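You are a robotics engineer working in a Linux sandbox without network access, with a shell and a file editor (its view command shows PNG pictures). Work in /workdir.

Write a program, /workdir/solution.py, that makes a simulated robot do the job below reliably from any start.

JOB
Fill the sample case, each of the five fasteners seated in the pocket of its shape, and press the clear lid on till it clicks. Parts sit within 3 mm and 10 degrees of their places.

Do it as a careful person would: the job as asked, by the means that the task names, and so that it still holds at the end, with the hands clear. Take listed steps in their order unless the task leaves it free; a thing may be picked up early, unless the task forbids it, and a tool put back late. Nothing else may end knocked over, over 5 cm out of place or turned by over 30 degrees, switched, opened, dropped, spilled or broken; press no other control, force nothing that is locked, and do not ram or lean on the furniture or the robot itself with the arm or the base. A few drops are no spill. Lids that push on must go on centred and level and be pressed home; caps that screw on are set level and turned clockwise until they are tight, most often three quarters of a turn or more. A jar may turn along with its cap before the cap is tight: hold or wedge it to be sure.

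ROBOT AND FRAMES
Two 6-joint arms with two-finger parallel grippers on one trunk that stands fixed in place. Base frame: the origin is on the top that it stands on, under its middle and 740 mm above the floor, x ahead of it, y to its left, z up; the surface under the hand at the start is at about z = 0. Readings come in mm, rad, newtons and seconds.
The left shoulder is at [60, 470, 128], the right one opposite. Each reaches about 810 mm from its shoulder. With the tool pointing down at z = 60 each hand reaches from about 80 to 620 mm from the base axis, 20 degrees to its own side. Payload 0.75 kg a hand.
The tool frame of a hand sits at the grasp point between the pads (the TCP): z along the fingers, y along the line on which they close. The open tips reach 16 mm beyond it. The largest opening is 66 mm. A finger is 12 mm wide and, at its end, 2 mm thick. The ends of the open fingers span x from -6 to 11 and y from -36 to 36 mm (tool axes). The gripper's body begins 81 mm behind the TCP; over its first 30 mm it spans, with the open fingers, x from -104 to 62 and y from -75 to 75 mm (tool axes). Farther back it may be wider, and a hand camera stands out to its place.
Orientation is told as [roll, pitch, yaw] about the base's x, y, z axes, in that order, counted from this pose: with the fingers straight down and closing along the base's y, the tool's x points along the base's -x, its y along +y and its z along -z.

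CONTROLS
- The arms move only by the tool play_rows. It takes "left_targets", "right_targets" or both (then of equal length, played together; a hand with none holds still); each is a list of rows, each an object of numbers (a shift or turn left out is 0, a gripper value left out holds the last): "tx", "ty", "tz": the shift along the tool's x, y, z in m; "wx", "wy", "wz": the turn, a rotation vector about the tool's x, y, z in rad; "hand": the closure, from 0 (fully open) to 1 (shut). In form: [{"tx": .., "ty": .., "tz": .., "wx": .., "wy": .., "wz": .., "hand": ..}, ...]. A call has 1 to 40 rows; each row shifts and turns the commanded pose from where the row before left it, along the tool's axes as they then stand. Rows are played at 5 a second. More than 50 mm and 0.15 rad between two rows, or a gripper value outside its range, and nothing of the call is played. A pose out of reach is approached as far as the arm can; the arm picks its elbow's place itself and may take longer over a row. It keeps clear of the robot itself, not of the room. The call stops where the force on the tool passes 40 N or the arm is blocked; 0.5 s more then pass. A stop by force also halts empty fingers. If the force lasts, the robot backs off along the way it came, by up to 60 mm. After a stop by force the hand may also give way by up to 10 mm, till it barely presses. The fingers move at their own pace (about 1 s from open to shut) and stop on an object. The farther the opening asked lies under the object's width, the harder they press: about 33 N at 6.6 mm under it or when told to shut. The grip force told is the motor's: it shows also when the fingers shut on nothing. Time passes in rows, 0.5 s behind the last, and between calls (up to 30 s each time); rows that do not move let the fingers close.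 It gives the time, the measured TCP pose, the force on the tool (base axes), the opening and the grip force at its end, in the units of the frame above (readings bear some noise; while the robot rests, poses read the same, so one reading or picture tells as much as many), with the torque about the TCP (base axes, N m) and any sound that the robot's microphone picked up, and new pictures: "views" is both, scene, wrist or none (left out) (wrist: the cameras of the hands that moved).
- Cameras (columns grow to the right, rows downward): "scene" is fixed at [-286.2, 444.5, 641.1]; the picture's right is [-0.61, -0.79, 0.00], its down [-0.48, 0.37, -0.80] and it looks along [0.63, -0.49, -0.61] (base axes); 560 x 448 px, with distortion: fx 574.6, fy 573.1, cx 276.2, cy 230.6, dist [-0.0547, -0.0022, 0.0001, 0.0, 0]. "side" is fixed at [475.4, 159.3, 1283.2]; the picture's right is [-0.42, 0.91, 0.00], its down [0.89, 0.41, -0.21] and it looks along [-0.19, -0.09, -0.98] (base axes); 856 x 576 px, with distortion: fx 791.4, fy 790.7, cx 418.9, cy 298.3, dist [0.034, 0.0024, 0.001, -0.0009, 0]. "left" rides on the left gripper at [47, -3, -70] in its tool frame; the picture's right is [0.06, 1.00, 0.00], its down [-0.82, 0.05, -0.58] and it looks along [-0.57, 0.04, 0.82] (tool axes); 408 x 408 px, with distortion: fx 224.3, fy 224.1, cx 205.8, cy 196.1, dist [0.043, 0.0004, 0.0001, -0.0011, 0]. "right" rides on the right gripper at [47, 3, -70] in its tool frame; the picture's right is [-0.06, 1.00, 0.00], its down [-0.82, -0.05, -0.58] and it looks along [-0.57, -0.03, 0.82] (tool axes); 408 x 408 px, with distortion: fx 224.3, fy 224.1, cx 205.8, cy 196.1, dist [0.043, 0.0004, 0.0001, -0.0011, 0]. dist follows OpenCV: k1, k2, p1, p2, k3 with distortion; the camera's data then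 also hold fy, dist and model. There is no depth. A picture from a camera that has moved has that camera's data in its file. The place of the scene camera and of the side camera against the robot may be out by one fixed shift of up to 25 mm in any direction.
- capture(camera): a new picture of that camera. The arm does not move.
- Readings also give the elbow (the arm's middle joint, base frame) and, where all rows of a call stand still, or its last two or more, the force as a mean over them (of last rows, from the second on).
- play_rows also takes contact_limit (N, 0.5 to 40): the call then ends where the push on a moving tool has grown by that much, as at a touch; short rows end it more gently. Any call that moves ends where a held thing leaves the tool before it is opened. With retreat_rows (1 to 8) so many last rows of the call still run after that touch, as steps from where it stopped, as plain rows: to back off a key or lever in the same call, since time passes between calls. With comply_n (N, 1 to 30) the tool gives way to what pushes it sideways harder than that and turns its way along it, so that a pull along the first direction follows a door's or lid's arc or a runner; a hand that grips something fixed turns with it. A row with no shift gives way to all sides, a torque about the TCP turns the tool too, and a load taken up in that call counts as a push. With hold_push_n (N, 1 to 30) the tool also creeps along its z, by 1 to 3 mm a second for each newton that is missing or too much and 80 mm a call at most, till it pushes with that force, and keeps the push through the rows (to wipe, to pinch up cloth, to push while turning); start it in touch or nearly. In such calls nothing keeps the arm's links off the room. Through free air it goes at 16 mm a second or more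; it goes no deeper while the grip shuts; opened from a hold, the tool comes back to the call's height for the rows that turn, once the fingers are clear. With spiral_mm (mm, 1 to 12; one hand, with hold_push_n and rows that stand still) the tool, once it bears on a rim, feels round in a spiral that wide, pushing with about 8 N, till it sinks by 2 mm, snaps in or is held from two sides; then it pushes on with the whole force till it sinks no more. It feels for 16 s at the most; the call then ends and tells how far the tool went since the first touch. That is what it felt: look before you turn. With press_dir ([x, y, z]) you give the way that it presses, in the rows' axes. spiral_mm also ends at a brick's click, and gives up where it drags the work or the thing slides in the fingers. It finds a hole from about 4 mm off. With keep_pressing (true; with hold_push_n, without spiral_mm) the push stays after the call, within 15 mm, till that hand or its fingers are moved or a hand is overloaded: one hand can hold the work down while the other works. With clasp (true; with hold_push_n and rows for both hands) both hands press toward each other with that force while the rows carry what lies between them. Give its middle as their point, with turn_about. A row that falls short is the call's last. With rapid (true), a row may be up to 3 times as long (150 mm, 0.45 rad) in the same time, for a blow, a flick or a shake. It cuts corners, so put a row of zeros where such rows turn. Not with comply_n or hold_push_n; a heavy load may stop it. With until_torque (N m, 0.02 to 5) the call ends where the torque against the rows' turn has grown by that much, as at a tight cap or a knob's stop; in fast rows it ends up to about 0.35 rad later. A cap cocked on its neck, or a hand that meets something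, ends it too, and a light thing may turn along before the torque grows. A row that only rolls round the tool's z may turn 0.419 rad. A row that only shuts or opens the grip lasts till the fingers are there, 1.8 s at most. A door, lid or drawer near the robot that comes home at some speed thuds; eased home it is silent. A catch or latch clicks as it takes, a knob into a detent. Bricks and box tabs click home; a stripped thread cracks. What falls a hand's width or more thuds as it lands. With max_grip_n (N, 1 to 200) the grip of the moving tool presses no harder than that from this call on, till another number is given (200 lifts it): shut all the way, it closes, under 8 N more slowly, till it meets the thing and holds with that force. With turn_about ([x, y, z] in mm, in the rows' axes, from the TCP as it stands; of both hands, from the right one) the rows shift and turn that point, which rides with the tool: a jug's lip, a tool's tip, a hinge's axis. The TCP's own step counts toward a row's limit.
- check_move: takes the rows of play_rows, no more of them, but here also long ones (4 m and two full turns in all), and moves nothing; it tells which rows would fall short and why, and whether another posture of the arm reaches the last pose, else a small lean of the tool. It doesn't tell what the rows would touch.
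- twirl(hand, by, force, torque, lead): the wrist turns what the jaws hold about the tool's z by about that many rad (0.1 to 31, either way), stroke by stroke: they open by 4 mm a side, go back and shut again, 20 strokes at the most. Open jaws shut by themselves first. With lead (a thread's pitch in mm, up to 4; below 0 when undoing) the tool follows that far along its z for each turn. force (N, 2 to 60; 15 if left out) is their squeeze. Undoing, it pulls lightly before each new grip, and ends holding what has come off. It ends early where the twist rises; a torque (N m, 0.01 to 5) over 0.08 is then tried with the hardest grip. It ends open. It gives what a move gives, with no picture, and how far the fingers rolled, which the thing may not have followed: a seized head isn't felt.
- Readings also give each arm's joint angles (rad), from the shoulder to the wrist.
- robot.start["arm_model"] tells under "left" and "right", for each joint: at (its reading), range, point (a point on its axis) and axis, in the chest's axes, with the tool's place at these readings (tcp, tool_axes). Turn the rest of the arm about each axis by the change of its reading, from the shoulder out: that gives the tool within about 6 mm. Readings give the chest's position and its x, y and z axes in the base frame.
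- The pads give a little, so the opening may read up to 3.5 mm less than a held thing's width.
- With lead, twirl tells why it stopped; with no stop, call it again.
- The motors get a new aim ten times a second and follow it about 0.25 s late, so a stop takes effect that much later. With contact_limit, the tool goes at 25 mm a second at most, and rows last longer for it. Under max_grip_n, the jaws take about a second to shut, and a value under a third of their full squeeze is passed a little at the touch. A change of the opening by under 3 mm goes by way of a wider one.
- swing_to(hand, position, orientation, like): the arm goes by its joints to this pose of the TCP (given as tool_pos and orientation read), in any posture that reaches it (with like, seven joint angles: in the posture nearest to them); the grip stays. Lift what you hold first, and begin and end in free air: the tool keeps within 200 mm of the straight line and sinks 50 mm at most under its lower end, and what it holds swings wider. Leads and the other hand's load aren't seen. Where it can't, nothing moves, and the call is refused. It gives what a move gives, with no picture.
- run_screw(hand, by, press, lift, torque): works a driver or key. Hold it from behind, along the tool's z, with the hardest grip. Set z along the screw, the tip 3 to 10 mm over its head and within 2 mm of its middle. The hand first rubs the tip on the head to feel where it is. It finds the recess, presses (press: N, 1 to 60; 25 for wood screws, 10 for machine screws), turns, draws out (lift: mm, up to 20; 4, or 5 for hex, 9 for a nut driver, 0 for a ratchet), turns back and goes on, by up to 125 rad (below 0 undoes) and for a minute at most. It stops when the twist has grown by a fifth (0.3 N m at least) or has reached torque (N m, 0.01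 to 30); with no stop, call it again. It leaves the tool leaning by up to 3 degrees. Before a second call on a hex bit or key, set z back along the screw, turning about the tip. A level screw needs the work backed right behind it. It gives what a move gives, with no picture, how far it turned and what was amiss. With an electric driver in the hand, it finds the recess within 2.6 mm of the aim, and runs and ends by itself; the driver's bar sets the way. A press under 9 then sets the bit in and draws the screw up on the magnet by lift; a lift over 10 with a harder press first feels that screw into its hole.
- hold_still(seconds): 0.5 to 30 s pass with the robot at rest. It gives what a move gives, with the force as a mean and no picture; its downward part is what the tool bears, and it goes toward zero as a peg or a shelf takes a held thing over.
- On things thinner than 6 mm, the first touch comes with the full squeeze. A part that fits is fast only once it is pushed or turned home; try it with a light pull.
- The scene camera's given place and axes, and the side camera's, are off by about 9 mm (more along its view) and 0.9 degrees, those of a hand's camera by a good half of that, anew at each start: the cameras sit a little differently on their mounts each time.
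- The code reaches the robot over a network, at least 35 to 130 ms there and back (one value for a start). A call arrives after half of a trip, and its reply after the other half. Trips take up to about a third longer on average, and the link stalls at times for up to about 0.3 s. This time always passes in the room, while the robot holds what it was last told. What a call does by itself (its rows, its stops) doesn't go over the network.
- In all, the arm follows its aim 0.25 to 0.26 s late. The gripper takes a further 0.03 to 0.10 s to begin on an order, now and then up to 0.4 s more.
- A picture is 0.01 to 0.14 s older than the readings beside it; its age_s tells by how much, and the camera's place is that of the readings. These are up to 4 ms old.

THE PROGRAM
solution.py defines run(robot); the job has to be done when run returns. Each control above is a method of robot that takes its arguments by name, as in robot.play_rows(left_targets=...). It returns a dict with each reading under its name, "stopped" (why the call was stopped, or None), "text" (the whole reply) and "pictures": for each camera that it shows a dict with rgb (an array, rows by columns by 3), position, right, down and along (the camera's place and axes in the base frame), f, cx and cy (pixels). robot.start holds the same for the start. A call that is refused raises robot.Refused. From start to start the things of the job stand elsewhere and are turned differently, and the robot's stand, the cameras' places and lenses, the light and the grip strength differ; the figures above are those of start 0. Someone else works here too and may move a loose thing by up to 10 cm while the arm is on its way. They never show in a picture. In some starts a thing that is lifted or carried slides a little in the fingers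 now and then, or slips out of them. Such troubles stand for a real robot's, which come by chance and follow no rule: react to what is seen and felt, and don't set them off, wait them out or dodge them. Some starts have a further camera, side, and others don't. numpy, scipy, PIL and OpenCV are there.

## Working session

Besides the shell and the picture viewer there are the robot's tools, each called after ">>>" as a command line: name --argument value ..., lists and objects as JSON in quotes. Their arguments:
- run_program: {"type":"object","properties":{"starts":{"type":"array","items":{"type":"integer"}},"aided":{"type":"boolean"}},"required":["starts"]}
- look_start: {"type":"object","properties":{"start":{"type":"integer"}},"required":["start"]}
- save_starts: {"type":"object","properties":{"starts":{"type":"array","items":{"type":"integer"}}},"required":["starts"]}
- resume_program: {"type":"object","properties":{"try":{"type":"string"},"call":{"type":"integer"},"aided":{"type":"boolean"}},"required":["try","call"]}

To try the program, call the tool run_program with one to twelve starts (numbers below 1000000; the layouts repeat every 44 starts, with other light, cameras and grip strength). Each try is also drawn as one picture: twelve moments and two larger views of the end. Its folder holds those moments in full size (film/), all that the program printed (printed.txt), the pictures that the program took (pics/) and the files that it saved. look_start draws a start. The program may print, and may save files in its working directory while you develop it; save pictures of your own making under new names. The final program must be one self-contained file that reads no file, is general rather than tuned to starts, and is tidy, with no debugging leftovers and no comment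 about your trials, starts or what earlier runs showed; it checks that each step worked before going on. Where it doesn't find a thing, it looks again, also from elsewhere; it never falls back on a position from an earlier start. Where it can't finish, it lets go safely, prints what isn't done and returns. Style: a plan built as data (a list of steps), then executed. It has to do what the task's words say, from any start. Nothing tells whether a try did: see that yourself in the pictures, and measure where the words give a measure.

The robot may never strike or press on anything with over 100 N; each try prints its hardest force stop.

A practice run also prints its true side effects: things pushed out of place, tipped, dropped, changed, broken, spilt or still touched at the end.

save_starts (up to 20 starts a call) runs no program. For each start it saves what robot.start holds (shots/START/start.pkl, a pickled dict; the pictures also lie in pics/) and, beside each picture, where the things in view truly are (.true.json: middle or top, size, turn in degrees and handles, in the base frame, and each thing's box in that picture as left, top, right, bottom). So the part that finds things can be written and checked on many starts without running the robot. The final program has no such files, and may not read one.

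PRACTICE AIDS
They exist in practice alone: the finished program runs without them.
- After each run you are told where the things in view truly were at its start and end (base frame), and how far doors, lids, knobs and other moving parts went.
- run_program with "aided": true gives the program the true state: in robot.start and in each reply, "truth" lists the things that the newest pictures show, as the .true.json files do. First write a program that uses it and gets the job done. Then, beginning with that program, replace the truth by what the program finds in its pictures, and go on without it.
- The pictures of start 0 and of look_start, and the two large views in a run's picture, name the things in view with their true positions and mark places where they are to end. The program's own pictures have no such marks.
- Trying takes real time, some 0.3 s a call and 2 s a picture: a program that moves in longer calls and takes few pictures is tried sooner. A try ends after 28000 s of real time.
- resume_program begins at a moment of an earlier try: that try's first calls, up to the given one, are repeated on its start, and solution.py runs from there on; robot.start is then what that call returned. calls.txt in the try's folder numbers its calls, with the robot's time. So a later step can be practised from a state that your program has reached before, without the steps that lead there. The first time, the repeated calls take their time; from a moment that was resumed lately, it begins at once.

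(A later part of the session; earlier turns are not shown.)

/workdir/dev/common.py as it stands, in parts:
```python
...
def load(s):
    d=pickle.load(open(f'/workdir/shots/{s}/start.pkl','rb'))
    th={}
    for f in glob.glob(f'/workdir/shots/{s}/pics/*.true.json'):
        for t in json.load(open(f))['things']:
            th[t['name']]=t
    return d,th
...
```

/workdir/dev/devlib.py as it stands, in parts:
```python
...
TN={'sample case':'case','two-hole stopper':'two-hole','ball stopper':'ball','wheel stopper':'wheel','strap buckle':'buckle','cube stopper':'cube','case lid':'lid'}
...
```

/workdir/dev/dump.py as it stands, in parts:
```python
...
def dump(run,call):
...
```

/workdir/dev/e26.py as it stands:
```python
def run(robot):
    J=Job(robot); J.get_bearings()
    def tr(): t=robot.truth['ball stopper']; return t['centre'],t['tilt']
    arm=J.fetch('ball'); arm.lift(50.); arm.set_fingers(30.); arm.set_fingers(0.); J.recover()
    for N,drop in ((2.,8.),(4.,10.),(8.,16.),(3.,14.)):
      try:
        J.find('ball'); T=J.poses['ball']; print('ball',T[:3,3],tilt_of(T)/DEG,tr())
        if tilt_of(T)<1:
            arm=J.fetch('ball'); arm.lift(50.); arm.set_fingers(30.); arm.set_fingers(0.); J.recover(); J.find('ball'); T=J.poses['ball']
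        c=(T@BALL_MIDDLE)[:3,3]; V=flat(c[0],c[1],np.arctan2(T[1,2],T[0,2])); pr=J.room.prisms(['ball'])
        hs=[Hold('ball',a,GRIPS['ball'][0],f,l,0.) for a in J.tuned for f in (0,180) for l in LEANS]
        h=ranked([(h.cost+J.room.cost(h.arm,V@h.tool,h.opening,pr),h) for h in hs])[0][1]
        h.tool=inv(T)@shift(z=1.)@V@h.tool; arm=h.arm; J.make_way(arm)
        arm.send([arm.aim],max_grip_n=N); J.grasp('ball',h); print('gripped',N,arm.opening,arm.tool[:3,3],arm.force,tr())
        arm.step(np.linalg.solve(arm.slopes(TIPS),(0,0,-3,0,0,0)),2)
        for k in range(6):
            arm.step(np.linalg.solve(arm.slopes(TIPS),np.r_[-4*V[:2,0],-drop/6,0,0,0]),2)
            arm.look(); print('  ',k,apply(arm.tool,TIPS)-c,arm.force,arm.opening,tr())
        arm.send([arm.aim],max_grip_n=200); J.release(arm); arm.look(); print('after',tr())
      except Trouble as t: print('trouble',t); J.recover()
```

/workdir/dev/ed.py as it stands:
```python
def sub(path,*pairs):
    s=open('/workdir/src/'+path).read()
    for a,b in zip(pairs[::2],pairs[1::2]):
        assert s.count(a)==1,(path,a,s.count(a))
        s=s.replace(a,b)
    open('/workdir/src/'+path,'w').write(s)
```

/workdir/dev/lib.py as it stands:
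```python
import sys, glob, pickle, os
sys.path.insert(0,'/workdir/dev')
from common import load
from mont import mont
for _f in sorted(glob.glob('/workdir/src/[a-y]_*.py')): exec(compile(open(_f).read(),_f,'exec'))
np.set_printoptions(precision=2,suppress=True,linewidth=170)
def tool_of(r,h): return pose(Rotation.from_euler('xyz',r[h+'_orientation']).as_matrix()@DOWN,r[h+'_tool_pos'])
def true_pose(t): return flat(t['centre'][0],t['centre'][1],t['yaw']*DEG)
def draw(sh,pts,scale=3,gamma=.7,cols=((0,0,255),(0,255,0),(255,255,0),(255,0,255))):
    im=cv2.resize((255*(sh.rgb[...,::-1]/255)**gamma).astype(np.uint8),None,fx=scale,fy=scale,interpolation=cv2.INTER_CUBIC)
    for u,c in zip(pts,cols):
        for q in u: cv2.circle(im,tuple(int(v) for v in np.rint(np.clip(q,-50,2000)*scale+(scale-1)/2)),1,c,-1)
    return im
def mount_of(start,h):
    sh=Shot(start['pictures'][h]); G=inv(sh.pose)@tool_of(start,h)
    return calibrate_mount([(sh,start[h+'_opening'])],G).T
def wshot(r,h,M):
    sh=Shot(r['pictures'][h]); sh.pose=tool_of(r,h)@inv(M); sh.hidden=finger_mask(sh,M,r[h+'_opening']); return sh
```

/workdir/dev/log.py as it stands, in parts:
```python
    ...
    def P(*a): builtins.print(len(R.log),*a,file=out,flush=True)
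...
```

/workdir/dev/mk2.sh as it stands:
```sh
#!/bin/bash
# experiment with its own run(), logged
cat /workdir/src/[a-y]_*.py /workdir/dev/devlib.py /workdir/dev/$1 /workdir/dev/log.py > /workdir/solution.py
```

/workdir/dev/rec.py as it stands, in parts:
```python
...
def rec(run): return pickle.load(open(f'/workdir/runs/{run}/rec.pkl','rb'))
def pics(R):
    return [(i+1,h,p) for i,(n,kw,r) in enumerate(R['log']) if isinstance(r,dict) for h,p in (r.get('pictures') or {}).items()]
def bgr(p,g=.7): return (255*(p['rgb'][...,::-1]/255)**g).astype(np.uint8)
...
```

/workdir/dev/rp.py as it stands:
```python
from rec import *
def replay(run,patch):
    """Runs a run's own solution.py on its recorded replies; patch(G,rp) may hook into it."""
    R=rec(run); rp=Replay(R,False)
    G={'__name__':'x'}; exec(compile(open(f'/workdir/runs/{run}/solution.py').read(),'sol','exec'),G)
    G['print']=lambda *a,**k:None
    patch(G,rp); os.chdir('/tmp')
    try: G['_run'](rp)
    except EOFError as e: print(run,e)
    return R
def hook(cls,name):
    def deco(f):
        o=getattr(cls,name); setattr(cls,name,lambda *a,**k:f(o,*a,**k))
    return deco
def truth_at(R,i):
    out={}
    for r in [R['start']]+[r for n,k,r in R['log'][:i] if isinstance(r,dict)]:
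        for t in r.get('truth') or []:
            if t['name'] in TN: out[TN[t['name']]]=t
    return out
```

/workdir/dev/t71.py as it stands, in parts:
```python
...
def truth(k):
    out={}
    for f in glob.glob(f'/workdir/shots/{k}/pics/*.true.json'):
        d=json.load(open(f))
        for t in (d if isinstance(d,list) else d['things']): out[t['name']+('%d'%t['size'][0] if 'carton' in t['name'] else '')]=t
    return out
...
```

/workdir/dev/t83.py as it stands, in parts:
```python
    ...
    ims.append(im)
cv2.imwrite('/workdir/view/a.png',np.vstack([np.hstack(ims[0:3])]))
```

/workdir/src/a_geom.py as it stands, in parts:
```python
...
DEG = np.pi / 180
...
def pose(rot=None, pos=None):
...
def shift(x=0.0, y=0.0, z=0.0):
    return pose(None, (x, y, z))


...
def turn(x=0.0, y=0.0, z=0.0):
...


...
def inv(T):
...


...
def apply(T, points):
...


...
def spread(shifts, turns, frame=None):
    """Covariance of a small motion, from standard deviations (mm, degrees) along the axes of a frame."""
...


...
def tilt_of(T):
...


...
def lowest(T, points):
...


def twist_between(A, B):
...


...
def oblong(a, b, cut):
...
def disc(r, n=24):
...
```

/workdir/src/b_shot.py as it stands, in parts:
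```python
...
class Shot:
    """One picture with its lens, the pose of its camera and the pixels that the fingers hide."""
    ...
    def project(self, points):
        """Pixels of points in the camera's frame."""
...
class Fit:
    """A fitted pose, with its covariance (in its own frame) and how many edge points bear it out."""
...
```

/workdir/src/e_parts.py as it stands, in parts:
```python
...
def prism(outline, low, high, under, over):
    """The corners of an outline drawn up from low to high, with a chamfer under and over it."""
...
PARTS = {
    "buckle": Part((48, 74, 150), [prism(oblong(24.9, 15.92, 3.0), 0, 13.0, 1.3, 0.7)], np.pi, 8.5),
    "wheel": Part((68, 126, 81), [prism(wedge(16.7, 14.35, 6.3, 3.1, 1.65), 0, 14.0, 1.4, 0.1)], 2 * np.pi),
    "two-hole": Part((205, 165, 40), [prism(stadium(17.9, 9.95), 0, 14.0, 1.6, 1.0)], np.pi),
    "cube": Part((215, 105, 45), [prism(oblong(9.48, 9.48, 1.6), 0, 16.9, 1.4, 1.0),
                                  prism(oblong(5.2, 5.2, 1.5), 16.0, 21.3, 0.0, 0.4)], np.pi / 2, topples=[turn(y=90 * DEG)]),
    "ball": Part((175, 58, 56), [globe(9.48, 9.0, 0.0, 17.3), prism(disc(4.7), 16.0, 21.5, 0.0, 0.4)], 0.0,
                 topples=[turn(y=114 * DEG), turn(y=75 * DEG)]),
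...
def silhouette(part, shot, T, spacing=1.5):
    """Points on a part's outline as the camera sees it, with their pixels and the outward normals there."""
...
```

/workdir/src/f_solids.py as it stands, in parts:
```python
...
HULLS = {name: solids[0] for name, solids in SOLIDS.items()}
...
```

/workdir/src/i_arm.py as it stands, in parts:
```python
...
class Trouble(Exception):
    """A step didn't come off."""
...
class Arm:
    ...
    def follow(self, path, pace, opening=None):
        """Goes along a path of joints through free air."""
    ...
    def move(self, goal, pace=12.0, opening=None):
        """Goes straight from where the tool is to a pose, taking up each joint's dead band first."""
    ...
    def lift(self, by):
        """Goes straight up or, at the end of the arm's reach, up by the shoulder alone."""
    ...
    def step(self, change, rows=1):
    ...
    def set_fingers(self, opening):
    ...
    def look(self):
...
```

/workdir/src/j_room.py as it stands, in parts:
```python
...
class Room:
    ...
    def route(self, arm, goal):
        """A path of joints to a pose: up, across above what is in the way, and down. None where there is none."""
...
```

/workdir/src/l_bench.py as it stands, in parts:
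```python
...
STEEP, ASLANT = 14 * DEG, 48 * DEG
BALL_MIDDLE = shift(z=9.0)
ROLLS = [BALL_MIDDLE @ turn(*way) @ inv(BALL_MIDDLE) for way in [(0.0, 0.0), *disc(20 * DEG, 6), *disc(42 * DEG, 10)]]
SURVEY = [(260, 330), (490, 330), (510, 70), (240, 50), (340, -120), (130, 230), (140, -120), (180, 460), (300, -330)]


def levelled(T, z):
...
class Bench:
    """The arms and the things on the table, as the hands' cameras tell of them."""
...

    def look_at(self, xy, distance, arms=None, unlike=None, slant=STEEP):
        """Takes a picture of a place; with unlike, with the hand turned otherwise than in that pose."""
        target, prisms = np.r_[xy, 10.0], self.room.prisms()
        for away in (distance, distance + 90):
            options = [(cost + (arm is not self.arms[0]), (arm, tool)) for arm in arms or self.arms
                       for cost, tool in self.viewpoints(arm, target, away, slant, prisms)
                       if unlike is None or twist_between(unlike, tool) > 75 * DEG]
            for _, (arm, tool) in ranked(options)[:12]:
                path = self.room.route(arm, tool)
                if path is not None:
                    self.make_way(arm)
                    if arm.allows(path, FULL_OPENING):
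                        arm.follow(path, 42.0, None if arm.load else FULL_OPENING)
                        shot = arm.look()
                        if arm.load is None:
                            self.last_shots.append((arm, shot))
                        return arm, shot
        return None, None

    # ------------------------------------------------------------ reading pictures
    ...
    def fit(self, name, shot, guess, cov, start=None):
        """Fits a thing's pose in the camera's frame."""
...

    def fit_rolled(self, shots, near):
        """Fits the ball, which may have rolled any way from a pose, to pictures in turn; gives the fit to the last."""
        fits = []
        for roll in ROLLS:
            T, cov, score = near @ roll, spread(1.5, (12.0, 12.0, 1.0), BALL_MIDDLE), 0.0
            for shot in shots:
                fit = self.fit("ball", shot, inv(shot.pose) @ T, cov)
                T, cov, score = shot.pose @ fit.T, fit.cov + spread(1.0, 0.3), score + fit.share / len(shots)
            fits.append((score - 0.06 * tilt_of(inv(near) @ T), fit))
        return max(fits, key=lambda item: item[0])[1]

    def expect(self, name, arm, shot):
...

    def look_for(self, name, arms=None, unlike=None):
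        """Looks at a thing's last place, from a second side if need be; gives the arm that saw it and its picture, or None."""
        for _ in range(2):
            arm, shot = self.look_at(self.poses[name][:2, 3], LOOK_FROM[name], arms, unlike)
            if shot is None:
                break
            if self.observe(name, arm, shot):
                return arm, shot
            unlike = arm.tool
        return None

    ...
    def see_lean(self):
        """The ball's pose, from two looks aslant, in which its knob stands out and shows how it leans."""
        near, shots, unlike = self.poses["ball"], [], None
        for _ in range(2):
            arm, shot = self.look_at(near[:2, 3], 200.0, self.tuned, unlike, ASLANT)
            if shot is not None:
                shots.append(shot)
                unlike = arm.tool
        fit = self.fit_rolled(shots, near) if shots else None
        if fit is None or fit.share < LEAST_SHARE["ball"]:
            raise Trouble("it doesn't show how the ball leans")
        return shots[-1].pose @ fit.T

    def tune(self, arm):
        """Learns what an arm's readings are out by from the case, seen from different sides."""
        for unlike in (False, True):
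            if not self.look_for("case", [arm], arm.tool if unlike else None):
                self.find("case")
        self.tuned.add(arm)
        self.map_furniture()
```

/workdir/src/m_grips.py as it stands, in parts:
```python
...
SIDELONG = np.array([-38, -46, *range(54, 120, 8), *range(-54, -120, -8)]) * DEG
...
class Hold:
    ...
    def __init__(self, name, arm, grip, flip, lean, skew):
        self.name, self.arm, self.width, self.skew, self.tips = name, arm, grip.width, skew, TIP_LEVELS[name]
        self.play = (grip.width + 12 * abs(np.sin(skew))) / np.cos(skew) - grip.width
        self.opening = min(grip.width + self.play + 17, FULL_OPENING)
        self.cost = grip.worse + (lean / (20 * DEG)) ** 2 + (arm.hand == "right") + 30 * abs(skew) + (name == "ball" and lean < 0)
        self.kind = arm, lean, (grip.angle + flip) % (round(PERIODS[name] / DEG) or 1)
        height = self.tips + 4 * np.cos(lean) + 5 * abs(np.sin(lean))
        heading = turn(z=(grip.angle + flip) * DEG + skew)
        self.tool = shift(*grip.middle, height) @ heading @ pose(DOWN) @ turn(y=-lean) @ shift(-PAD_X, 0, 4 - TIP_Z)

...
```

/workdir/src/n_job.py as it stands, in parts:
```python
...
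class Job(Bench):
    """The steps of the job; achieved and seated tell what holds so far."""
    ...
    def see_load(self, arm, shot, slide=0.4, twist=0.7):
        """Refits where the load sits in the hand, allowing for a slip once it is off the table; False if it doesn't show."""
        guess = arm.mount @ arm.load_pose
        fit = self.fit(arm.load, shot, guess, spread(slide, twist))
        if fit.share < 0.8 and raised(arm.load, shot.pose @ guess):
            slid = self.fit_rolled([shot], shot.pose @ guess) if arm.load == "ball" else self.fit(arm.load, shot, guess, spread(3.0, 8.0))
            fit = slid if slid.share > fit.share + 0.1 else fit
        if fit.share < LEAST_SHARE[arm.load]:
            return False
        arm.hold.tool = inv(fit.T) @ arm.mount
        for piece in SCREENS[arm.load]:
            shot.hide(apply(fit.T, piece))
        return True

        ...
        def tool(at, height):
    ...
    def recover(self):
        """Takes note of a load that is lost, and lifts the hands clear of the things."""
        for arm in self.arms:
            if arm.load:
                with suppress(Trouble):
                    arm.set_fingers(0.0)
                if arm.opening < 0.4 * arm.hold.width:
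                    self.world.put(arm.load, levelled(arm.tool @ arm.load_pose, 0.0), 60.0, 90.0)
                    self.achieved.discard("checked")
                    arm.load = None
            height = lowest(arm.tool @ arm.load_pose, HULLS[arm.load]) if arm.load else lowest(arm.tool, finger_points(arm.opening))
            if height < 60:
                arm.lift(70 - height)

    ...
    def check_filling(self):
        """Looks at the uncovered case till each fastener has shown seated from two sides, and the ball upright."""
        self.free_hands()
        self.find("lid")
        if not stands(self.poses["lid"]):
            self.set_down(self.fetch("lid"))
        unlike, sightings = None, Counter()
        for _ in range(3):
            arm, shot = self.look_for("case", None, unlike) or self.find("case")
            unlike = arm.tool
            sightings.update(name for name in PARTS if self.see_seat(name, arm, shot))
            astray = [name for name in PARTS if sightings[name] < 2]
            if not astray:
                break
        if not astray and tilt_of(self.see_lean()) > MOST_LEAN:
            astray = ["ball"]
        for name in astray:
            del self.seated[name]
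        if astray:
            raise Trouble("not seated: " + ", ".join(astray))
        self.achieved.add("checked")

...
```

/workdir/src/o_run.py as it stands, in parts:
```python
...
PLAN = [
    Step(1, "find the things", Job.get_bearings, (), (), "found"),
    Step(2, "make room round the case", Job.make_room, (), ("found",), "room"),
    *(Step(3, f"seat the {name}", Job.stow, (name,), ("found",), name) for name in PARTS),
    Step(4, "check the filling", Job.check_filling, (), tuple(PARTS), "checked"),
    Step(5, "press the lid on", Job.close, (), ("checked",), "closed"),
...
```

```bash
cd /workdir/dev; cat > t84.py <<'E'
from rp import *
import sys,time
run=sys.argv[1]; keep=[]
def patch(G,rp):
    rp.__dict__['truth']={}
    np.set_printoptions(precision=2,suppress=True,linewidth=160)
    @hook(G['Bench'],'fit_rolled')
    def _(o,J,shots,near):
        r=o(J,shots,near)
        if len(shots)==2:
            t=truth_at(rp.R,rp.i)['ball']
            keep.append((shots and [(s.rgb,s.pose,s.hidden) for s in shots],near,t))
            B=G['BALL_MIDDLE']; c=(near@B)[:3,3]; res=[]; t0=time.time()
            for tilt,n in ((0,1),(30,6),(60,10),(90,12),(118,10)):
                for way in disc(tilt*DEG,n) if n>1 else [(0,0)]:
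                    T=shift(*c)@turn(*way)@inv(B); cov=spread(1.5,(12.,12.,1.),B); sh=[]
                    for shot in shots:
                        f=J.fit('ball',shot,inv(shot.pose)@T,cov); T,cov=shot.pose@f.T,f.cov+spread(1.,.3); sh.append(f.share)
                    res.append((np.mean(sh),sh,T))
            res.sort(key=lambda x:-x[0]); out=[]
            for x in res:
                if all(x[2][:3,2]@y[2][:3,2]<.94 for y in out): out.append(x)
            d=lambda T:'%.0f@%.0f z%.0f'%(tilt_of(T)/DEG,np.arctan2(T[1,2],T[0,2])/DEG,(T@B)[2,3])
            print(rp.i,'true',t['tilt'],'near',d(near),'got',d(shots[-1].pose@r.T),'|',*['%s %.2f/%.2f;'%(d(T),*sh) for _,sh,T in out[:3]],'%.1fs'%(time.time()-t0),flush=True)
        return r
replay(run,patch)
E
grep -n 'class Replay' -A22 rec.py | head -40; (timeout 560 python3 t84.py 043_start10 2>&1 | tail -12 | cut -c1-200) & (timeout 560 python3 t84.py 043_start2 2>&1 | tail -12| cut -c1-200;  timeout 260 python3 t84.py 043_start6 2>&1 | tail -12| cut -c1-200); wait; grep -E 'cube' ../runs/043_start2/exp.txt | cut -c1-220 | head -12
```

```text
7:class Replay:
8-    """Feeds recorded replies back to a program; raises EOFError when the calls differ or run out."""
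9-    class Refused(Exception): pass
10-    def __init__(s,R,strict=True): s.start=R['start']; s.log=R['log']; s.i=0; s.strict=strict
11-    def __getattr__(s,name):
12-        def call(**kw):
13-            if s.i>=len(s.log): raise EOFError('end')
14-            n,k,r=s.log[s.i]
15-            if n!=name or (s.strict and set(k)!=set(kw)): raise EOFError(f'call {s.i+1}: {n} {list(k)} vs {name} {list(kw)}')
16-            s.i+=1
17-            if isinstance(r,str): raise s.Refused(r)
18-            return r
19-        return call
20-def aims(R,h):
21-    """(call, aims per row, joints after) by dead reckoning"""
22-    C=Chain(R['start'],h); T=tool_reading(R['start'],h); out=[]
23-    for i,(n,kw,r) in enumerate(R['log']):
24-        if n=='play_rows' and h+'_targets' in kw:
25-            qs=[]
26-            for row in kw[h+'_targets']:
27-                T=T@from_vector(np.array([row.get(k,0) for k in ('tx','ty','tz','wx','wy','wz')])*[1000,1000,1000,1,1,1]); qs.append(C.inverse(T))
28-            out.append((i+1,np.array(qs),C.inverse(tool_reading(r,h)),r))
29-            if r['stopped']: T=tool_reading(r,h)
  File "sol", line 1990, in see_lean
  File "sol", line 1462, in see_lean
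  File "/workdir/dev/rp.py", line 13, in <lambda>
    o=getattr(cls,name); setattr(cls,name,lambda *a,**k:f(o,*a,**k))
                                                        ~^^^^^^^^^^
  File "/workdir/dev/t84.py", line 11, in _
    t=truth_at(rp.R,rp.i)['ball']
      ~~~~~~~~^^^^^^^^^^^
  File "/workdir/dev/rp.py", line 17, in truth_at
    for r in [R['start']]+[r for n,k,r in R['log'][:i] if isinstance(r,dict)]:
              ~^^^^^^^^^
TypeError: 'function' object is not subscriptable
  File "sol", line 1990, in see_lean
  File "sol", line 1462, in see_lean
  File "/workdir/dev/rp.py", line 13, in <lambda>
    o=getattr(cls,name); setattr(cls,name,lambda *a,**k:f(o,*a,**k))
                                                        ~^^^^^^^^^^
  File "/workdir/dev/t84.py", line 11, in _
    t=truth_at(rp.R,rp.i)['ball']
      ~~~~~~~~^^^^^^^^^^^
  File "/workdir/dev/rp.py", line 17, in truth_at
    for r in [R['start']]+[r for n,k,r in R['log'][:i] if isinstance(r,dict)]:
              ~^^^^^^^^^
TypeError: 'function' object is not subscriptable
  File "sol", line 1990, in see_lean
  File "sol", line 1462, in see_lean
  File "/workdir/dev/rp.py", line 13, in <lambda>
    o=getattr(cls,name); setattr(cls,name,lambda *a,**k:f(o,*a,**k))
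                                                        ~^^^^^^^^^^
  File "/workdir/dev/t84.py", line 11, in _
    t=truth_at(rp.R,rp.i)['ball']
      ~~~~~~~~^^^^^^^^^^^
  File "/workdir/dev/rp.py", line 17, in truth_at
    for r in [R['start']]+[r for n,k,r in R['log'][:i] if isinstance(r,dict)]:
              ~^^^^^^^^^
TypeError: 'function' object is not subscriptable
39   find cube (225,218,0,52°) (231,194,-0,53°) calls 3 cube 0.74/49 cube 0.70/46 cube 0.58/39 cube 0.48/32 cube 1.00/65
48   find cube (231,195,-0,53°) (231,194,-0,53°) calls 3 cube 0.54/37 cube 0.51/35 cube 0.37/25 cube 0.47/31 cube 1.00/66
55   pick cube left (230,195,-0,53°) lean 0 r 324 t=86
66     opening 17.8 tips 7.2 skew 0 w 19 cube 1.00/85 cube 0.97/106 cube 1.00/75
72 >> DROPPED cube [([230.0, 223.0, 12.0], 90)]
72 >> seat the cube: dropped
77   find cube (281,220,0,72°) (229,234,12,-48° TILT 93) calls 3 cube 0.69/46 cube 0.43/29 cube 0.69/49 cube 0.30/21 cube 0.86/63
84   pick cube left (228,231,12,-48° TILT 93) lean 70 r 292 t=125
86     opening 65.8  skew 0 w 19 cube 0.86/73
86 >> seat the cube: the cube isn't where it was
89   find cube (228,231,11,-29° TILT 91) (240,225,14,-160° TILT 74) calls 3 cube 0.69/47 cube 0.31/22 cube 0.32/22 cube 0.41/28 cube 0.81/58
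96   pick cube left (241,226,14,-160° TILT 74) lean 30 r 304 t=144
```

```bash
cd /workdir/dev; sed -i 's/truth_at(rp.R,rp.i)/truth_at(dict(start=rp.start,log=rp.log),rp.i)/' t84.py; (timeout 560 python3 t84.py 043_start10 2>&1 | tail -12 | cut -c1-200) & (timeout 280 python3 t84.py 043_start2 2>&1 | tail -12| cut -c1-200;  timeout 260 python3 t84.py 043_start6 2>&1 | tail -12| cut -c1-200); wait
cat > t85.py <<'E'
from rec import *
import sys
R=rec(sys.argv[1]); name=sys.argv[2]; a,b=int(sys.argv[3]),int(sys.argv[4]); P={i:p for i,h,p in pics(R)}; ims=[]
best={}
for n in R['notes']:
    if n['name']==name and a<=n['i']<=b and n['share']>=best.get(n['i'],{'share':0})['share']: best[n['i']]=n
for i,n in best.items():
    j=max(k for k in P if k<=i); s=Shot(P[j]); T=n['T']; c=s.project(apply(T,np.array([[0,0,10.]])))[0]
    r=int(22*s.focal[0]/T[2,3]); x0,y0=int(c[0])-r,int(c[1])-r; z=240/(2*r)
    im=cv2.warpAffine(bgr(P[j],1.),np.array([[z,0,-x0*z+z/2],[0,z,-y0*z+z/2]]),(240,240),flags=cv2.INTER_CUBIC)
    for u in silhouette(PARTS[name],s,T)[1]: cv2.circle(im,(int((u[0]-x0+.5)*z),int((u[1]-y0+.5)*z)),1,(255,255,0),-1)
    cv2.putText(im,'%d %.2f'%(i,n['share']),(3,15),0,.5,(0,0,0),1); ims.append(im)
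ims=ims[:10]
while len(ims)%5: ims.append(ims[0]*0)
cv2.imwrite('/workdir/view/a.png',np.vstack([np.hstack(ims[i:i+5]) for i in range(0,len(ims),5)]))
E
python3 t85.py 043_start2 cube 73 420
```

```text
140 true 113 near 115@-45 z8 got 116@-52 z10 | 100@-64 z10 1.00/1.00; 117@-52 z10 1.00/1.00; 83@-77 z10 0.86/0.98; 1.5s
181 true 113 near 115@68 z9 got 132@18 z9 | 110@-7 z9 1.00/0.96; 29@153 z9 0.87/0.84; 30@-145 z9 0.89/0.78; 1.2s
223 true 113 near 111@8 z10 got 105@15 z10 | 29@149 z10 1.00/0.93; 112@10 z10 1.00/0.93; 3@82 z10 1.00/0.92; 1.0s
268 true 42 near 120@69 z9 got 159@23 z9 | 36@73 z9 0.96/1.00; 28@141 z9 1.00/0.93; 53@56 z9 0.95/0.96; 1.1s
310 true 42 near 0@175 z9 got 34@176 z10 | 35@177 z10 1.00/1.00; 53@-167 z10 1.00/0.97; 29@89 z10 0.85/1.00; 1.7s
177 true 113 near 111@90 z8 got 111@91 z9 | 116@88 z9 1.00/0.94; 91@107 z9 1.00/0.80; 131@69 z9 1.00/0.78; 1.4s
223 true 113 near 111@-38 z10 got 109@-37 z9 | 101@-33 z9 1.00/1.00; 57@-2 z9 1.00/0.89; 29@32 z9 0.97/0.84; 1.5s
286 true 113 near 0@112 z9 got 44@-178 z9 | 115@131 z10 1.00/1.00; 90@140 z9 1.00/0.78; 30@-151 z9 0.82/0.95; 1.3s
459 true 113 near 114@54 z8 got 115@53 z9 | 117@54 z9 1.00/1.00; 89@60 z9 1.00/0.87; 84@37 z9 0.83/1.00; 1.1s
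501 true 42 near 121@176 z7 got 108@133 z9 | 56@162 z9 1.00/0.98; 33@-146 z9 1.00/0.97; 111@132 z9 0.81/1.00; 1.4s
547 true 0 near 0@-28 z9 got 1@4 z9 | 1@-12 z9 1.00/1.00; 30@33 z9 0.94/1.00; 57@50 z9 0.91/0.90; 1.3s
285 true 98 near 113@93 z9 got 101@92 z9 | 98@94 z9 0.98/1.00; 117@70 z9 1.00/0.75; 75@117 z9 0.96/0.76; 1.3s
329 true 113 near 114@-142 z11 got 109@-145 z10 | 113@-145 z10 0.98/1.00; 29@142 z10 0.80/1.00; 74@-163 z10 0.93/0.80; 1.3s
376 true 64 near 106@-147 z11 got 65@-146 z10 | 64@-146 z10 1.00/1.00; 90@-130 z10 0.98/0.92; 121@-111 z10 1.00/0.84; 1.0s
```

View /workdir/view/a.png

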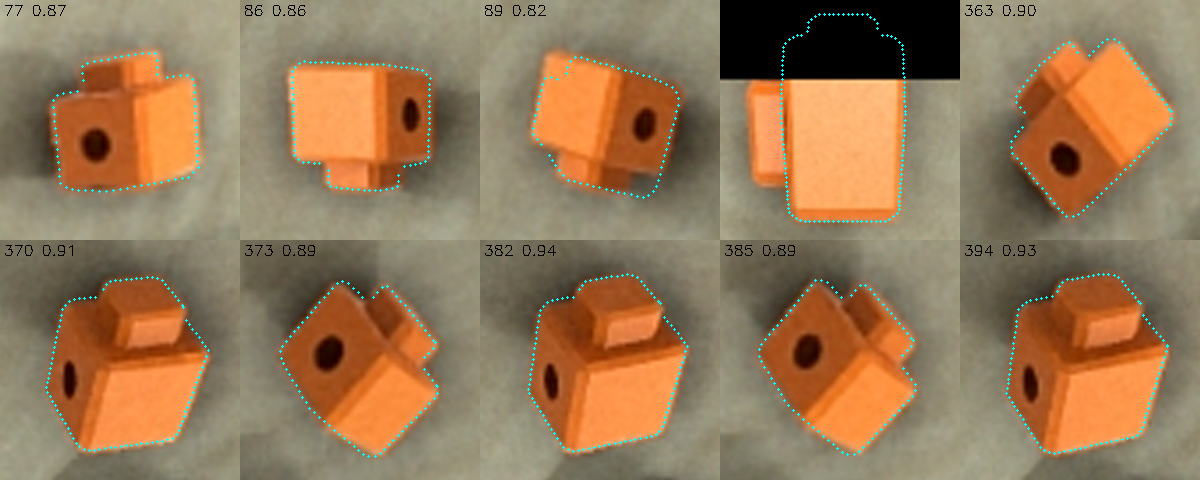

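```bash
cd /workdir/dev; grep -n 'def fit_pose' -B4 -A42 ../src/b_shot.py | cut -d- -f2- | cut -c1-160; grep -n 'def find_steps' -A22 ../src/b_shot.py | cut -d- -f2- | cut -c1-160; sed -n 68,84p ../src/k_spot.py
```

```text
        self.T, self.cov, self.good = T, cov, good
        self.share = good / max(sought, 1)


109:def fit_pose(views, guess, cov, reaches, start=None, noise=1.0):
    """Fits a model's pose in the camera's frame to edges, against a guess with a covariance.

    A view is (shot, match), where match(shot, T, reach) gives model points, their edges' normals,
    the pixels found and which were found. Blur may swell the edges of each view by a part of a pixel.
    """
    T, swells = guess if start is None else start, np.zeros(len(views))
    prior = linalg.block_diag(np.linalg.inv(cov), np.eye(len(views)) / 0.4 ** 2)
    info, good, sought = prior, 0, 0
    for reach in reaches:
        found = [(shot, *match(shot, T, reach)) for shot, match in views]
        sought = sum(len(item[-1]) for item in found)
        scale = max(0.35 * reach, 0.5)
        for _ in range(3):
            rows, errors = [], []
            for own, (shot, points, normals, pixels, ok) in zip(np.eye(len(views)), found):
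                points, normals = points[ok], normals[ok]
                here = shot.project(apply(T, points))
                slopes = np.stack([((shot.project(apply(T, points + 0.01 * axis)) - here) * normals).sum(1)
                                   for axis in np.eye(3)], 1) / 0.01
                rows.append(np.c_[slopes, np.cross(points, slopes), np.tile(own, (len(points), 1))])
                errors.append(((pixels[ok] - here) * normals).sum(1) - own @ swells)
            rows, errors = np.concatenate(rows), np.concatenate(errors)
            weights = 1 / (1 + (errors / scale) ** 2) ** 2 / (noise * max(1.0, scale)) ** 2
            info = prior + rows.T @ (rows * weights[:, None])
            change = np.linalg.solve(info, rows.T @ (weights * errors) - prior @ np.r_[to_vector(inv(guess) @ T), swells])
            T, swells = T @ from_vector(change[:6]), swells + change[6:]
            good = int((np.abs(errors) < 0.8).sum())
    return Fit(T, np.linalg.inv(info)[:6, :6], good, sought)


84:def find_steps(image, pixels, normals, reach, least, span=1):
    """Offsets along the normals at which the image rises most, and whether it rises enough."""
    steps = np.arange(-reach - 2, reach + 2.01, 0.25)
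    slope = 4 * ndimage.gaussian_filter1d(profiles(image, pixels, normals, steps, span), 2.5, axis=1, order=1)
    offset, height = peaks(slope, steps, reach)
    return offset, height > least


def image_normals(shot, T, points, directions, outward):
    """Pixels of edge points, and the edges' normals in the picture, on the side of the outward vectors."""
    pixels = shot.project(apply(T, points))
    along = unit(shot.project(apply(T, points + 0.1 * directions)) - pixels)
    normals = along[:, ::-1] * (1, -1)
    side = ((shot.project(apply(T, points + 0.1 * outward)) - pixels) * normals).sum(1)
    return pixels, normals * np.where(side < 0, -1, 1)[:, None]


class Fit:
    """A fitted pose, with its covariance (in its own frame) and how many edge points bear it out."""

    def __init__(self, T, cov, good, sought):
        self.T, self.cov, self.good = T, cov, good
        self.share = good / max(sought, 1)


def spot(name, shot, around, shelves, toppled):
    """Poses in the base frame that a thing might have in a picture, each with its misfit, the likeliest first."""
    if name == "case":
        T, score = search_case(shot, flat(*around[:2, 3]), (260, 260), np.arange(0, 360, 6) * DEG, 4.0)
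        found = [search_case(shot, T @ turn(z=flip), (8, 8), np.arange(-4, 4.1, 1.0) * DEG) for flip in (0, np.pi)]
        return distinct([(0.15 * (1 - score), T) for T, score in found if score > 0.2 and outside(WORKPLACE, T[:2, 3]) < 0], 2 * np.pi)
    image = balanced(shot, flat(*around[:2, 3]))
    part, light = PARTS.get(name, HANDLE), cv2.GaussianBlur(image.max(2), (0, 0), 0.7)
    if name == "lid":
        masks = [light < level for level in (0.6, 0.54, 0.48, 0.42, 0.35)]
    else:
        plain, bleached = hue_mask(image, part.colour), hue_mask(image, np.minimum(1.3 * part.colour, 215), 0.24)
        masks = [plain, plain | bleached & (light > 0.85)]
    rests = part.rests if toppled else part.rests[:1]
    return [item for rest in rests for item in distinct(spot_part(part, shot, masks, shelves, rest), part.period)]
```

```bash
cd /workdir/dev; cat > ed1.py <<'E'
from ed import sub
sub('b_shot.py', '''    """A fitted pose, with its covariance (in its own frame) and how many edge points bear it out."""

    def __init__(self, T, cov, good, sought):
        self.T, self.cov, self.good = T, cov, good
        self.share = good / max(sought, 1)
''', '''    """A fitted pose, with its covariance (in its own frame), how many edge points bear it out, and how closely."""

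    def __init__(self, T, cov, errors, sought):
        self.T, self.cov, self.good = T, cov, int((np.abs(errors) < 0.8).sum())
        self.share = self.good / max(sought, 1)
        self.closeness = (1 / (1 + (errors / 0.4) ** 2)).sum() / max(sought, 1)
''', "    info, good, sought = prior, 0, 0\n", "",
"""            good = int((np.abs(errors) < 0.8).sum())
    return Fit(T, np.linalg.inv(info)[:6, :6], good, sought)""", """    return Fit(T, np.linalg.inv(info)[:6, :6], errors, sought)""")
E
python3 ed1.py; grep -n 'Fit(' ../src/*.py; cat > t84.py <<'E'
from rp import *
import sys,time
keep=[]
for run in sys.argv[1:]:
  def patch(G,rp):
    rp.__dict__['truth']={}
    @hook(G['Bench'],'fit_rolled')
    def _(o,J,shots,near):
        r=o(J,shots,near)
        if len(shots)>=2:
            t=truth_at(dict(start=rp.start,log=rp.log),rp.i)['ball']
            keep.append((run,rp.i,[dict(s.__dict__) for s in shots],near,J.poses['case'],t))
        return r
  replay(run,patch)
pickle.dump(keep,open('/workdir/dev/lean_%s.pkl'%sys.argv[1],'wb'))
E
(timeout 560 python3 t84.py 043_start10 042_start109 2>&1 | tail -12 | cut -c1-200) & (timeout 560 python3 t84.py 043_start2 043_start6 2>&1 | tail -12| cut -c1-200); wait
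cat > t86.py <<'E'
from rec import *
import time
B=BALL_MIDDLE
d=lambda T:'%.0f@%.0f'%(tilt_of(T)/DEG,np.arctan2(T[1,2],T[0,2])/DEG)
for f in sorted(glob.glob('/workdir/dev/lean_*.pkl')):
  for run,i,sd,near,case,t in pickle.load(open(f,'rb')):
    shots=[]
    for x in sd: s=Shot.__new__(Shot); s.__dict__.update(x); shots.append(s)
    J=Bench.__new__(Bench); J.poses={'case':case}; c=(near@B)[:3,3]; res=[]
    for tilt,n in ((0,1),(28,6),(56,10),(84,12),(112,12)):
        for way in disc(tilt*DEG,n) if n>1 else [(0,0)]:
            T=shift(*c)@turn(*way)@inv(B); cov=spread(1.5,(12.,12.,1.),B); sh=[]
            for shot in shots:
                f=J.fit('ball',shot,inv(shot.pose)@T,cov); T,cov=shot.pose@f.T,f.cov+spread(1.,.3); sh.append(f.closeness)
            f=J.fit('ball',shots[0],inv(shots[0].pose)@T,spread(1.5,(1.,1.,1.),B)); sh[0]=f.closeness
            res.append((np.mean(sh),sh,T))
    res.sort(key=lambda x:-x[0]); out=[]
    for x in res:
        if all(x[2][:3,2]@y[2][:3,2]<.94 for y in out): out.append(x)
    print(run[-7:],i,'true',t['tilt'],'near',d(near),'|',*['%s %.2f/%.2f;'%(d(T),*sh) for _,sh,T in out[:3]],flush=True)
E
python3 t86.py | cut -c1-200
```

```text
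../src/b_shot.py:136:    return Fit(T, np.linalg.inv(info)[:6, :6], errors, sought)
start10 177 true 113 near 111@90 | 111@91 0.83/0.78; 91@104 0.84/0.64; 110@121 0.72/0.68;
start10 223 true 113 near 111@-38 | 109@-36 0.91/0.79; 51@8 0.91/0.64; 27@25 0.86/0.65;
start10 286 true 113 near 0@112 | 110@134 0.85/0.91; 47@178 0.77/0.88; 28@-152 0.74/0.87;
start10 459 true 113 near 114@54 | 112@54 0.83/0.79; 86@60 0.86/0.64; 81@37 0.69/0.78;
start10 501 true 42 near 121@176 | 28@-151 0.89/0.90; 50@167 0.85/0.83; 31@149 0.86/0.66;
start10 547 true 0 near 0@-28 | 1@-12 0.91/0.95; 30@29 0.79/0.81; 25@-81 0.72/0.87;
tart109 351 true 9 near 0@91 | 8@-33 0.92/0.93; 92@-71 0.85/0.56; 116@-143 0.55/0.86;
tart109 366 true 9 near 1@70 | 7@-31 0.89/0.81; 26@89 0.65/0.66; 122@-101 0.70/0.54;
tart109 451 true 0 near 0@108 | 1@45 0.89/0.92; 23@81 0.72/0.81; 109@-178 0.55/0.86;
_start2 140 true 113 near 115@-45 | 111@-57 0.96/0.88; 28@149 0.95/0.72; 56@164 0.96/0.67;
_start2 181 true 113 near 115@68 | 110@-6 0.89/0.86; 29@-143 0.81/0.74; 113@25 0.78/0.75;
_start2 223 true 113 near 111@8 | 29@147 0.87/0.90; 106@15 0.85/0.92; 3@82 0.77/0.89;
_start2 268 true 42 near 120@69 | 28@143 0.93/0.89; 48@61 0.87/0.86; 1@168 0.78/0.85;
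_start2 310 true 42 near 0@175 | 38@-178 0.93/0.89; 27@88 0.81/0.90; 56@166 0.78/0.91;
_start6 285 true 98 near 113@93 | 101@92 0.71/0.87; 81@111 0.72/0.70; 115@73 0.70/0.67;
_start6 329 true 113 near 114@-142 | 113@-145 0.78/0.94; 29@140 0.67/0.94; 84@-157 0.77/0.75;
_start6 376 true 64 near 106@-147 | 65@-145 0.91/0.84; 35@-161 0.83/0.81; 121@-112 0.86/0.77;
```

```bash
cd /workdir/dev; cat > ed1.py <<'E'
from ed import sub
sub('e_parts.py', """prism(oblong(5.2, 5.2, 1.5), 16.0, 21.3, 0.0, 0.4)], np.pi / 2, topples=[turn(y=90 * DEG)]),""",
"""prism(oblong(5.2, 5.2, 1.5), 16.0, 21.3, 0.0, 0.4)], np.pi / 2,
                 topples=[turn(y=90 * DEG), turn(y=90 * DEG) @ turn(z=45 * DEG)]),""")
sub('l_bench.py',
"""ROLLS = [BALL_MIDDLE @ turn(*way) @ inv(BALL_MIDDLE) for way in [(0.0, 0.0), *disc(20 * DEG, 6), *disc(42 * DEG, 10)]]
""", """ROLLS = [BALL_MIDDLE @ turn(*way) @ inv(BALL_MIDDLE)
         for angle, count in ((0, 1), (20, 6), (42, 10), (66, 12), (90, 12), (114, 12)) for way in disc(angle * DEG, count)]
""",
'''    def fit_rolled(self, shots, near):
        """Fits the ball, which may have rolled any way from a pose, to pictures in turn; gives the fit to the last."""
        fits = []
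        for roll in ROLLS:
            T, cov, score = near @ roll, spread(1.5, (12.0, 12.0, 1.0), BALL_MIDDLE), 0.0
            for shot in shots:
                fit = self.fit("ball", shot, inv(shot.pose) @ T, cov)
                T, cov, score = shot.pose @ fit.T, fit.cov + spread(1.0, 0.3), score + fit.share / len(shots)
            fits.append((score - 0.06 * tilt_of(inv(near) @ T), fit))
        return max(fits, key=lambda item: item[0])[1]
''', '''    def fit_rolled(self, shots, near, rolls, bias=0.0):
        """Fits the ball, which may have rolled from a pose, to pictures in turn; gives the fit to the last."""
        best = []
        for roll in rolls:
            T, cov, fits = near @ roll, spread(1.5, (12.0, 12.0, 1.0), BALL_MIDDLE), []
            for shot in shots[1:] + shots:
                fits.append(self.fit("ball", shot, inv(shot.pose) @ T, cov))
                T, cov = shot.pose @ fits[-1].T, fits[-1].cov + spread(1.0, 0.3)
            best.append((np.mean([fit.closeness for fit in fits[-len(shots):]]) - bias * tilt_of(inv(near) @ T), fits[-1]))
        return max(best, key=lambda item: item[0])[1]
''',
'''        """The ball's pose, from two looks aslant, in which its knob stands out and shows how it leans."""
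        near, shots, unlike = self.poses["ball"], [], None
        for _ in range(2):
            arm, shot = self.look_at(near[:2, 3], 200.0, self.tuned, unlike, ASLANT)
            if shot is not None:
                shots.append(shot)
                unlike = arm.tool
        fit = self.fit_rolled(shots, near) if shots else None
''', '''        """The ball's pose, from three looks aslant, in which its knob stands out and shows how it leans."""
        middle, shots, unlike = (self.poses["ball"] @ BALL_MIDDLE)[:3, 3], [], []
        for _ in range(3):
            arm, shot = self.look_at(middle[:2], 190.0, self.tuned, unlike, ASLANT)
            if shot is not None:
                shots.append(shot)
                unlike.append(arm.tool)
        fit = self.fit_rolled(shots, shift(*middle) @ inv(BALL_MIDDLE), ROLLS) if shots else None
''',
'''    def look_at(self, xy, distance, arms=None, unlike=None, slant=STEEP):
        """Takes a picture of a place; with unlike, with the hand turned otherwise than in that pose."""''',
'''    def look_at(self, xy, distance, arms=None, unlike=(), slant=STEEP):
        """Takes a picture of a place, with the hand turned unlike some poses."""''',
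"if unlike is None or twist_between(unlike, tool) > 75 * DEG]", "if all(twist_between(other, tool) > 75 * DEG for other in unlike)]",
"def look_for(self, name, arms=None, unlike=None):", "def look_for(self, name, arms=None, unlike=()):",
"""                return arm, shot
            unlike = arm.tool
""", """                return arm, shot
            unlike = [arm.tool]
""",
"""        for unlike in (False, True):
            if not self.look_for("case", [arm], arm.tool if unlike else None):
""", """        for again in (False, True):
            if not self.look_for("case", [arm], [arm.tool] if again else []):
""")
sub('n_job.py',
"""            slid = self.fit_rolled([shot], shot.pose @ guess) if arm.load == "ball" else self.fit(arm.load, shot, guess, spread(3.0, 8.0))
""", """            if arm.load == "ball":
                slid = self.fit_rolled([shot], shot.pose @ guess, ROLLS[:17], 0.06)
            else:
                slid = self.fit(arm.load, shot, guess, spread(3.0, 8.0))
""",
"unlike, sightings = None, Counter()", "unlike, sightings = [], Counter()",
"            unlike = arm.tool\n", "            unlike = [arm.tool]\n",
"levelled(arm.tool @ arm.load_pose, 0.0), 60.0, 90.0)", "levelled(arm.tool @ arm.load_pose, 4.0), 60.0, 90.0)")
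sub('m_grips.py',
"""        height = self.tips + 4 * np.cos(lean) + 5 * abs(np.sin(lean))
""", """        height = 9.0 if lean in SIDELONG else self.tips + 4 * np.cos(lean) + 5 * abs(np.sin(lean))
""")
E
python3 ed1.py; grep -n 'def disc' -A4 ../src/a_geom.py; cat > e28.py <<'E'


_travel=Job.travel; _done=set(); _rng=np.random.default_rng(5)
def _tr(arm,n): return [(t['centre'],t['tilt']) for k,t in arm.robot.truth.items() if TN.get(k)==n]
def travel(self,arm,goal,*a):
    n=arm.load
    if n not in ('ball','cube') or n in _done: return _travel(self,arm,goal,*a)
    _done.add(n); path=self.room.route(arm,goal); k=int(len(path)*_rng.uniform(.25,.6))
    if n=='cube':
        arm.lift(25.); arm.step(np.r_[0,0,0,0,0,_rng.uniform(-.1,.1)],1); arm.move(arm.tool@turn(y=.45)); arm.move(arm.tool@turn(y=.2),20.,40.)
    else: arm.follow(path[:k+1],42.); arm.follow(path[k:k+3],20.,min(arm.opening+8,66))
    arm.set_fingers(0.)
    arm.look(); print('DROPPED',n,_tr(arm,n))
    raise Trouble('dropped')
Job.travel=travel
_let=Job.let_go
def let_go(self,arm):
    n=arm.load; T=arm.tool@arm.load_pose; _let(self,arm); arm.look()
    if n in ('ball','cube'): print('LET GO',n,'%.1f %.0f'%(lowest(T,HULLS[n]),tilt_of(T)/DEG),_tr(arm,n))
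Job.let_go=let_go
_lean=Job.see_lean
def see_lean(self):
    T=_lean(self); print('LEAN','%.0f'%(tilt_of(T)/DEG),_tr(self.arms[0],'ball')); return T
Job.see_lean=see_lean
PLAN[:]=[s for s in PLAN if s.achieves in ('found','room','ball','cube','clear')]
E
cd ..; bash dev/mk2.sh e28.py
```

```text
119:def disc(r, n=24):
120-    t = np.arange(n) * 2 * np.pi / n
121-    return r * np.c_[np.cos(t), np.sin(t)]
122-
123-
```

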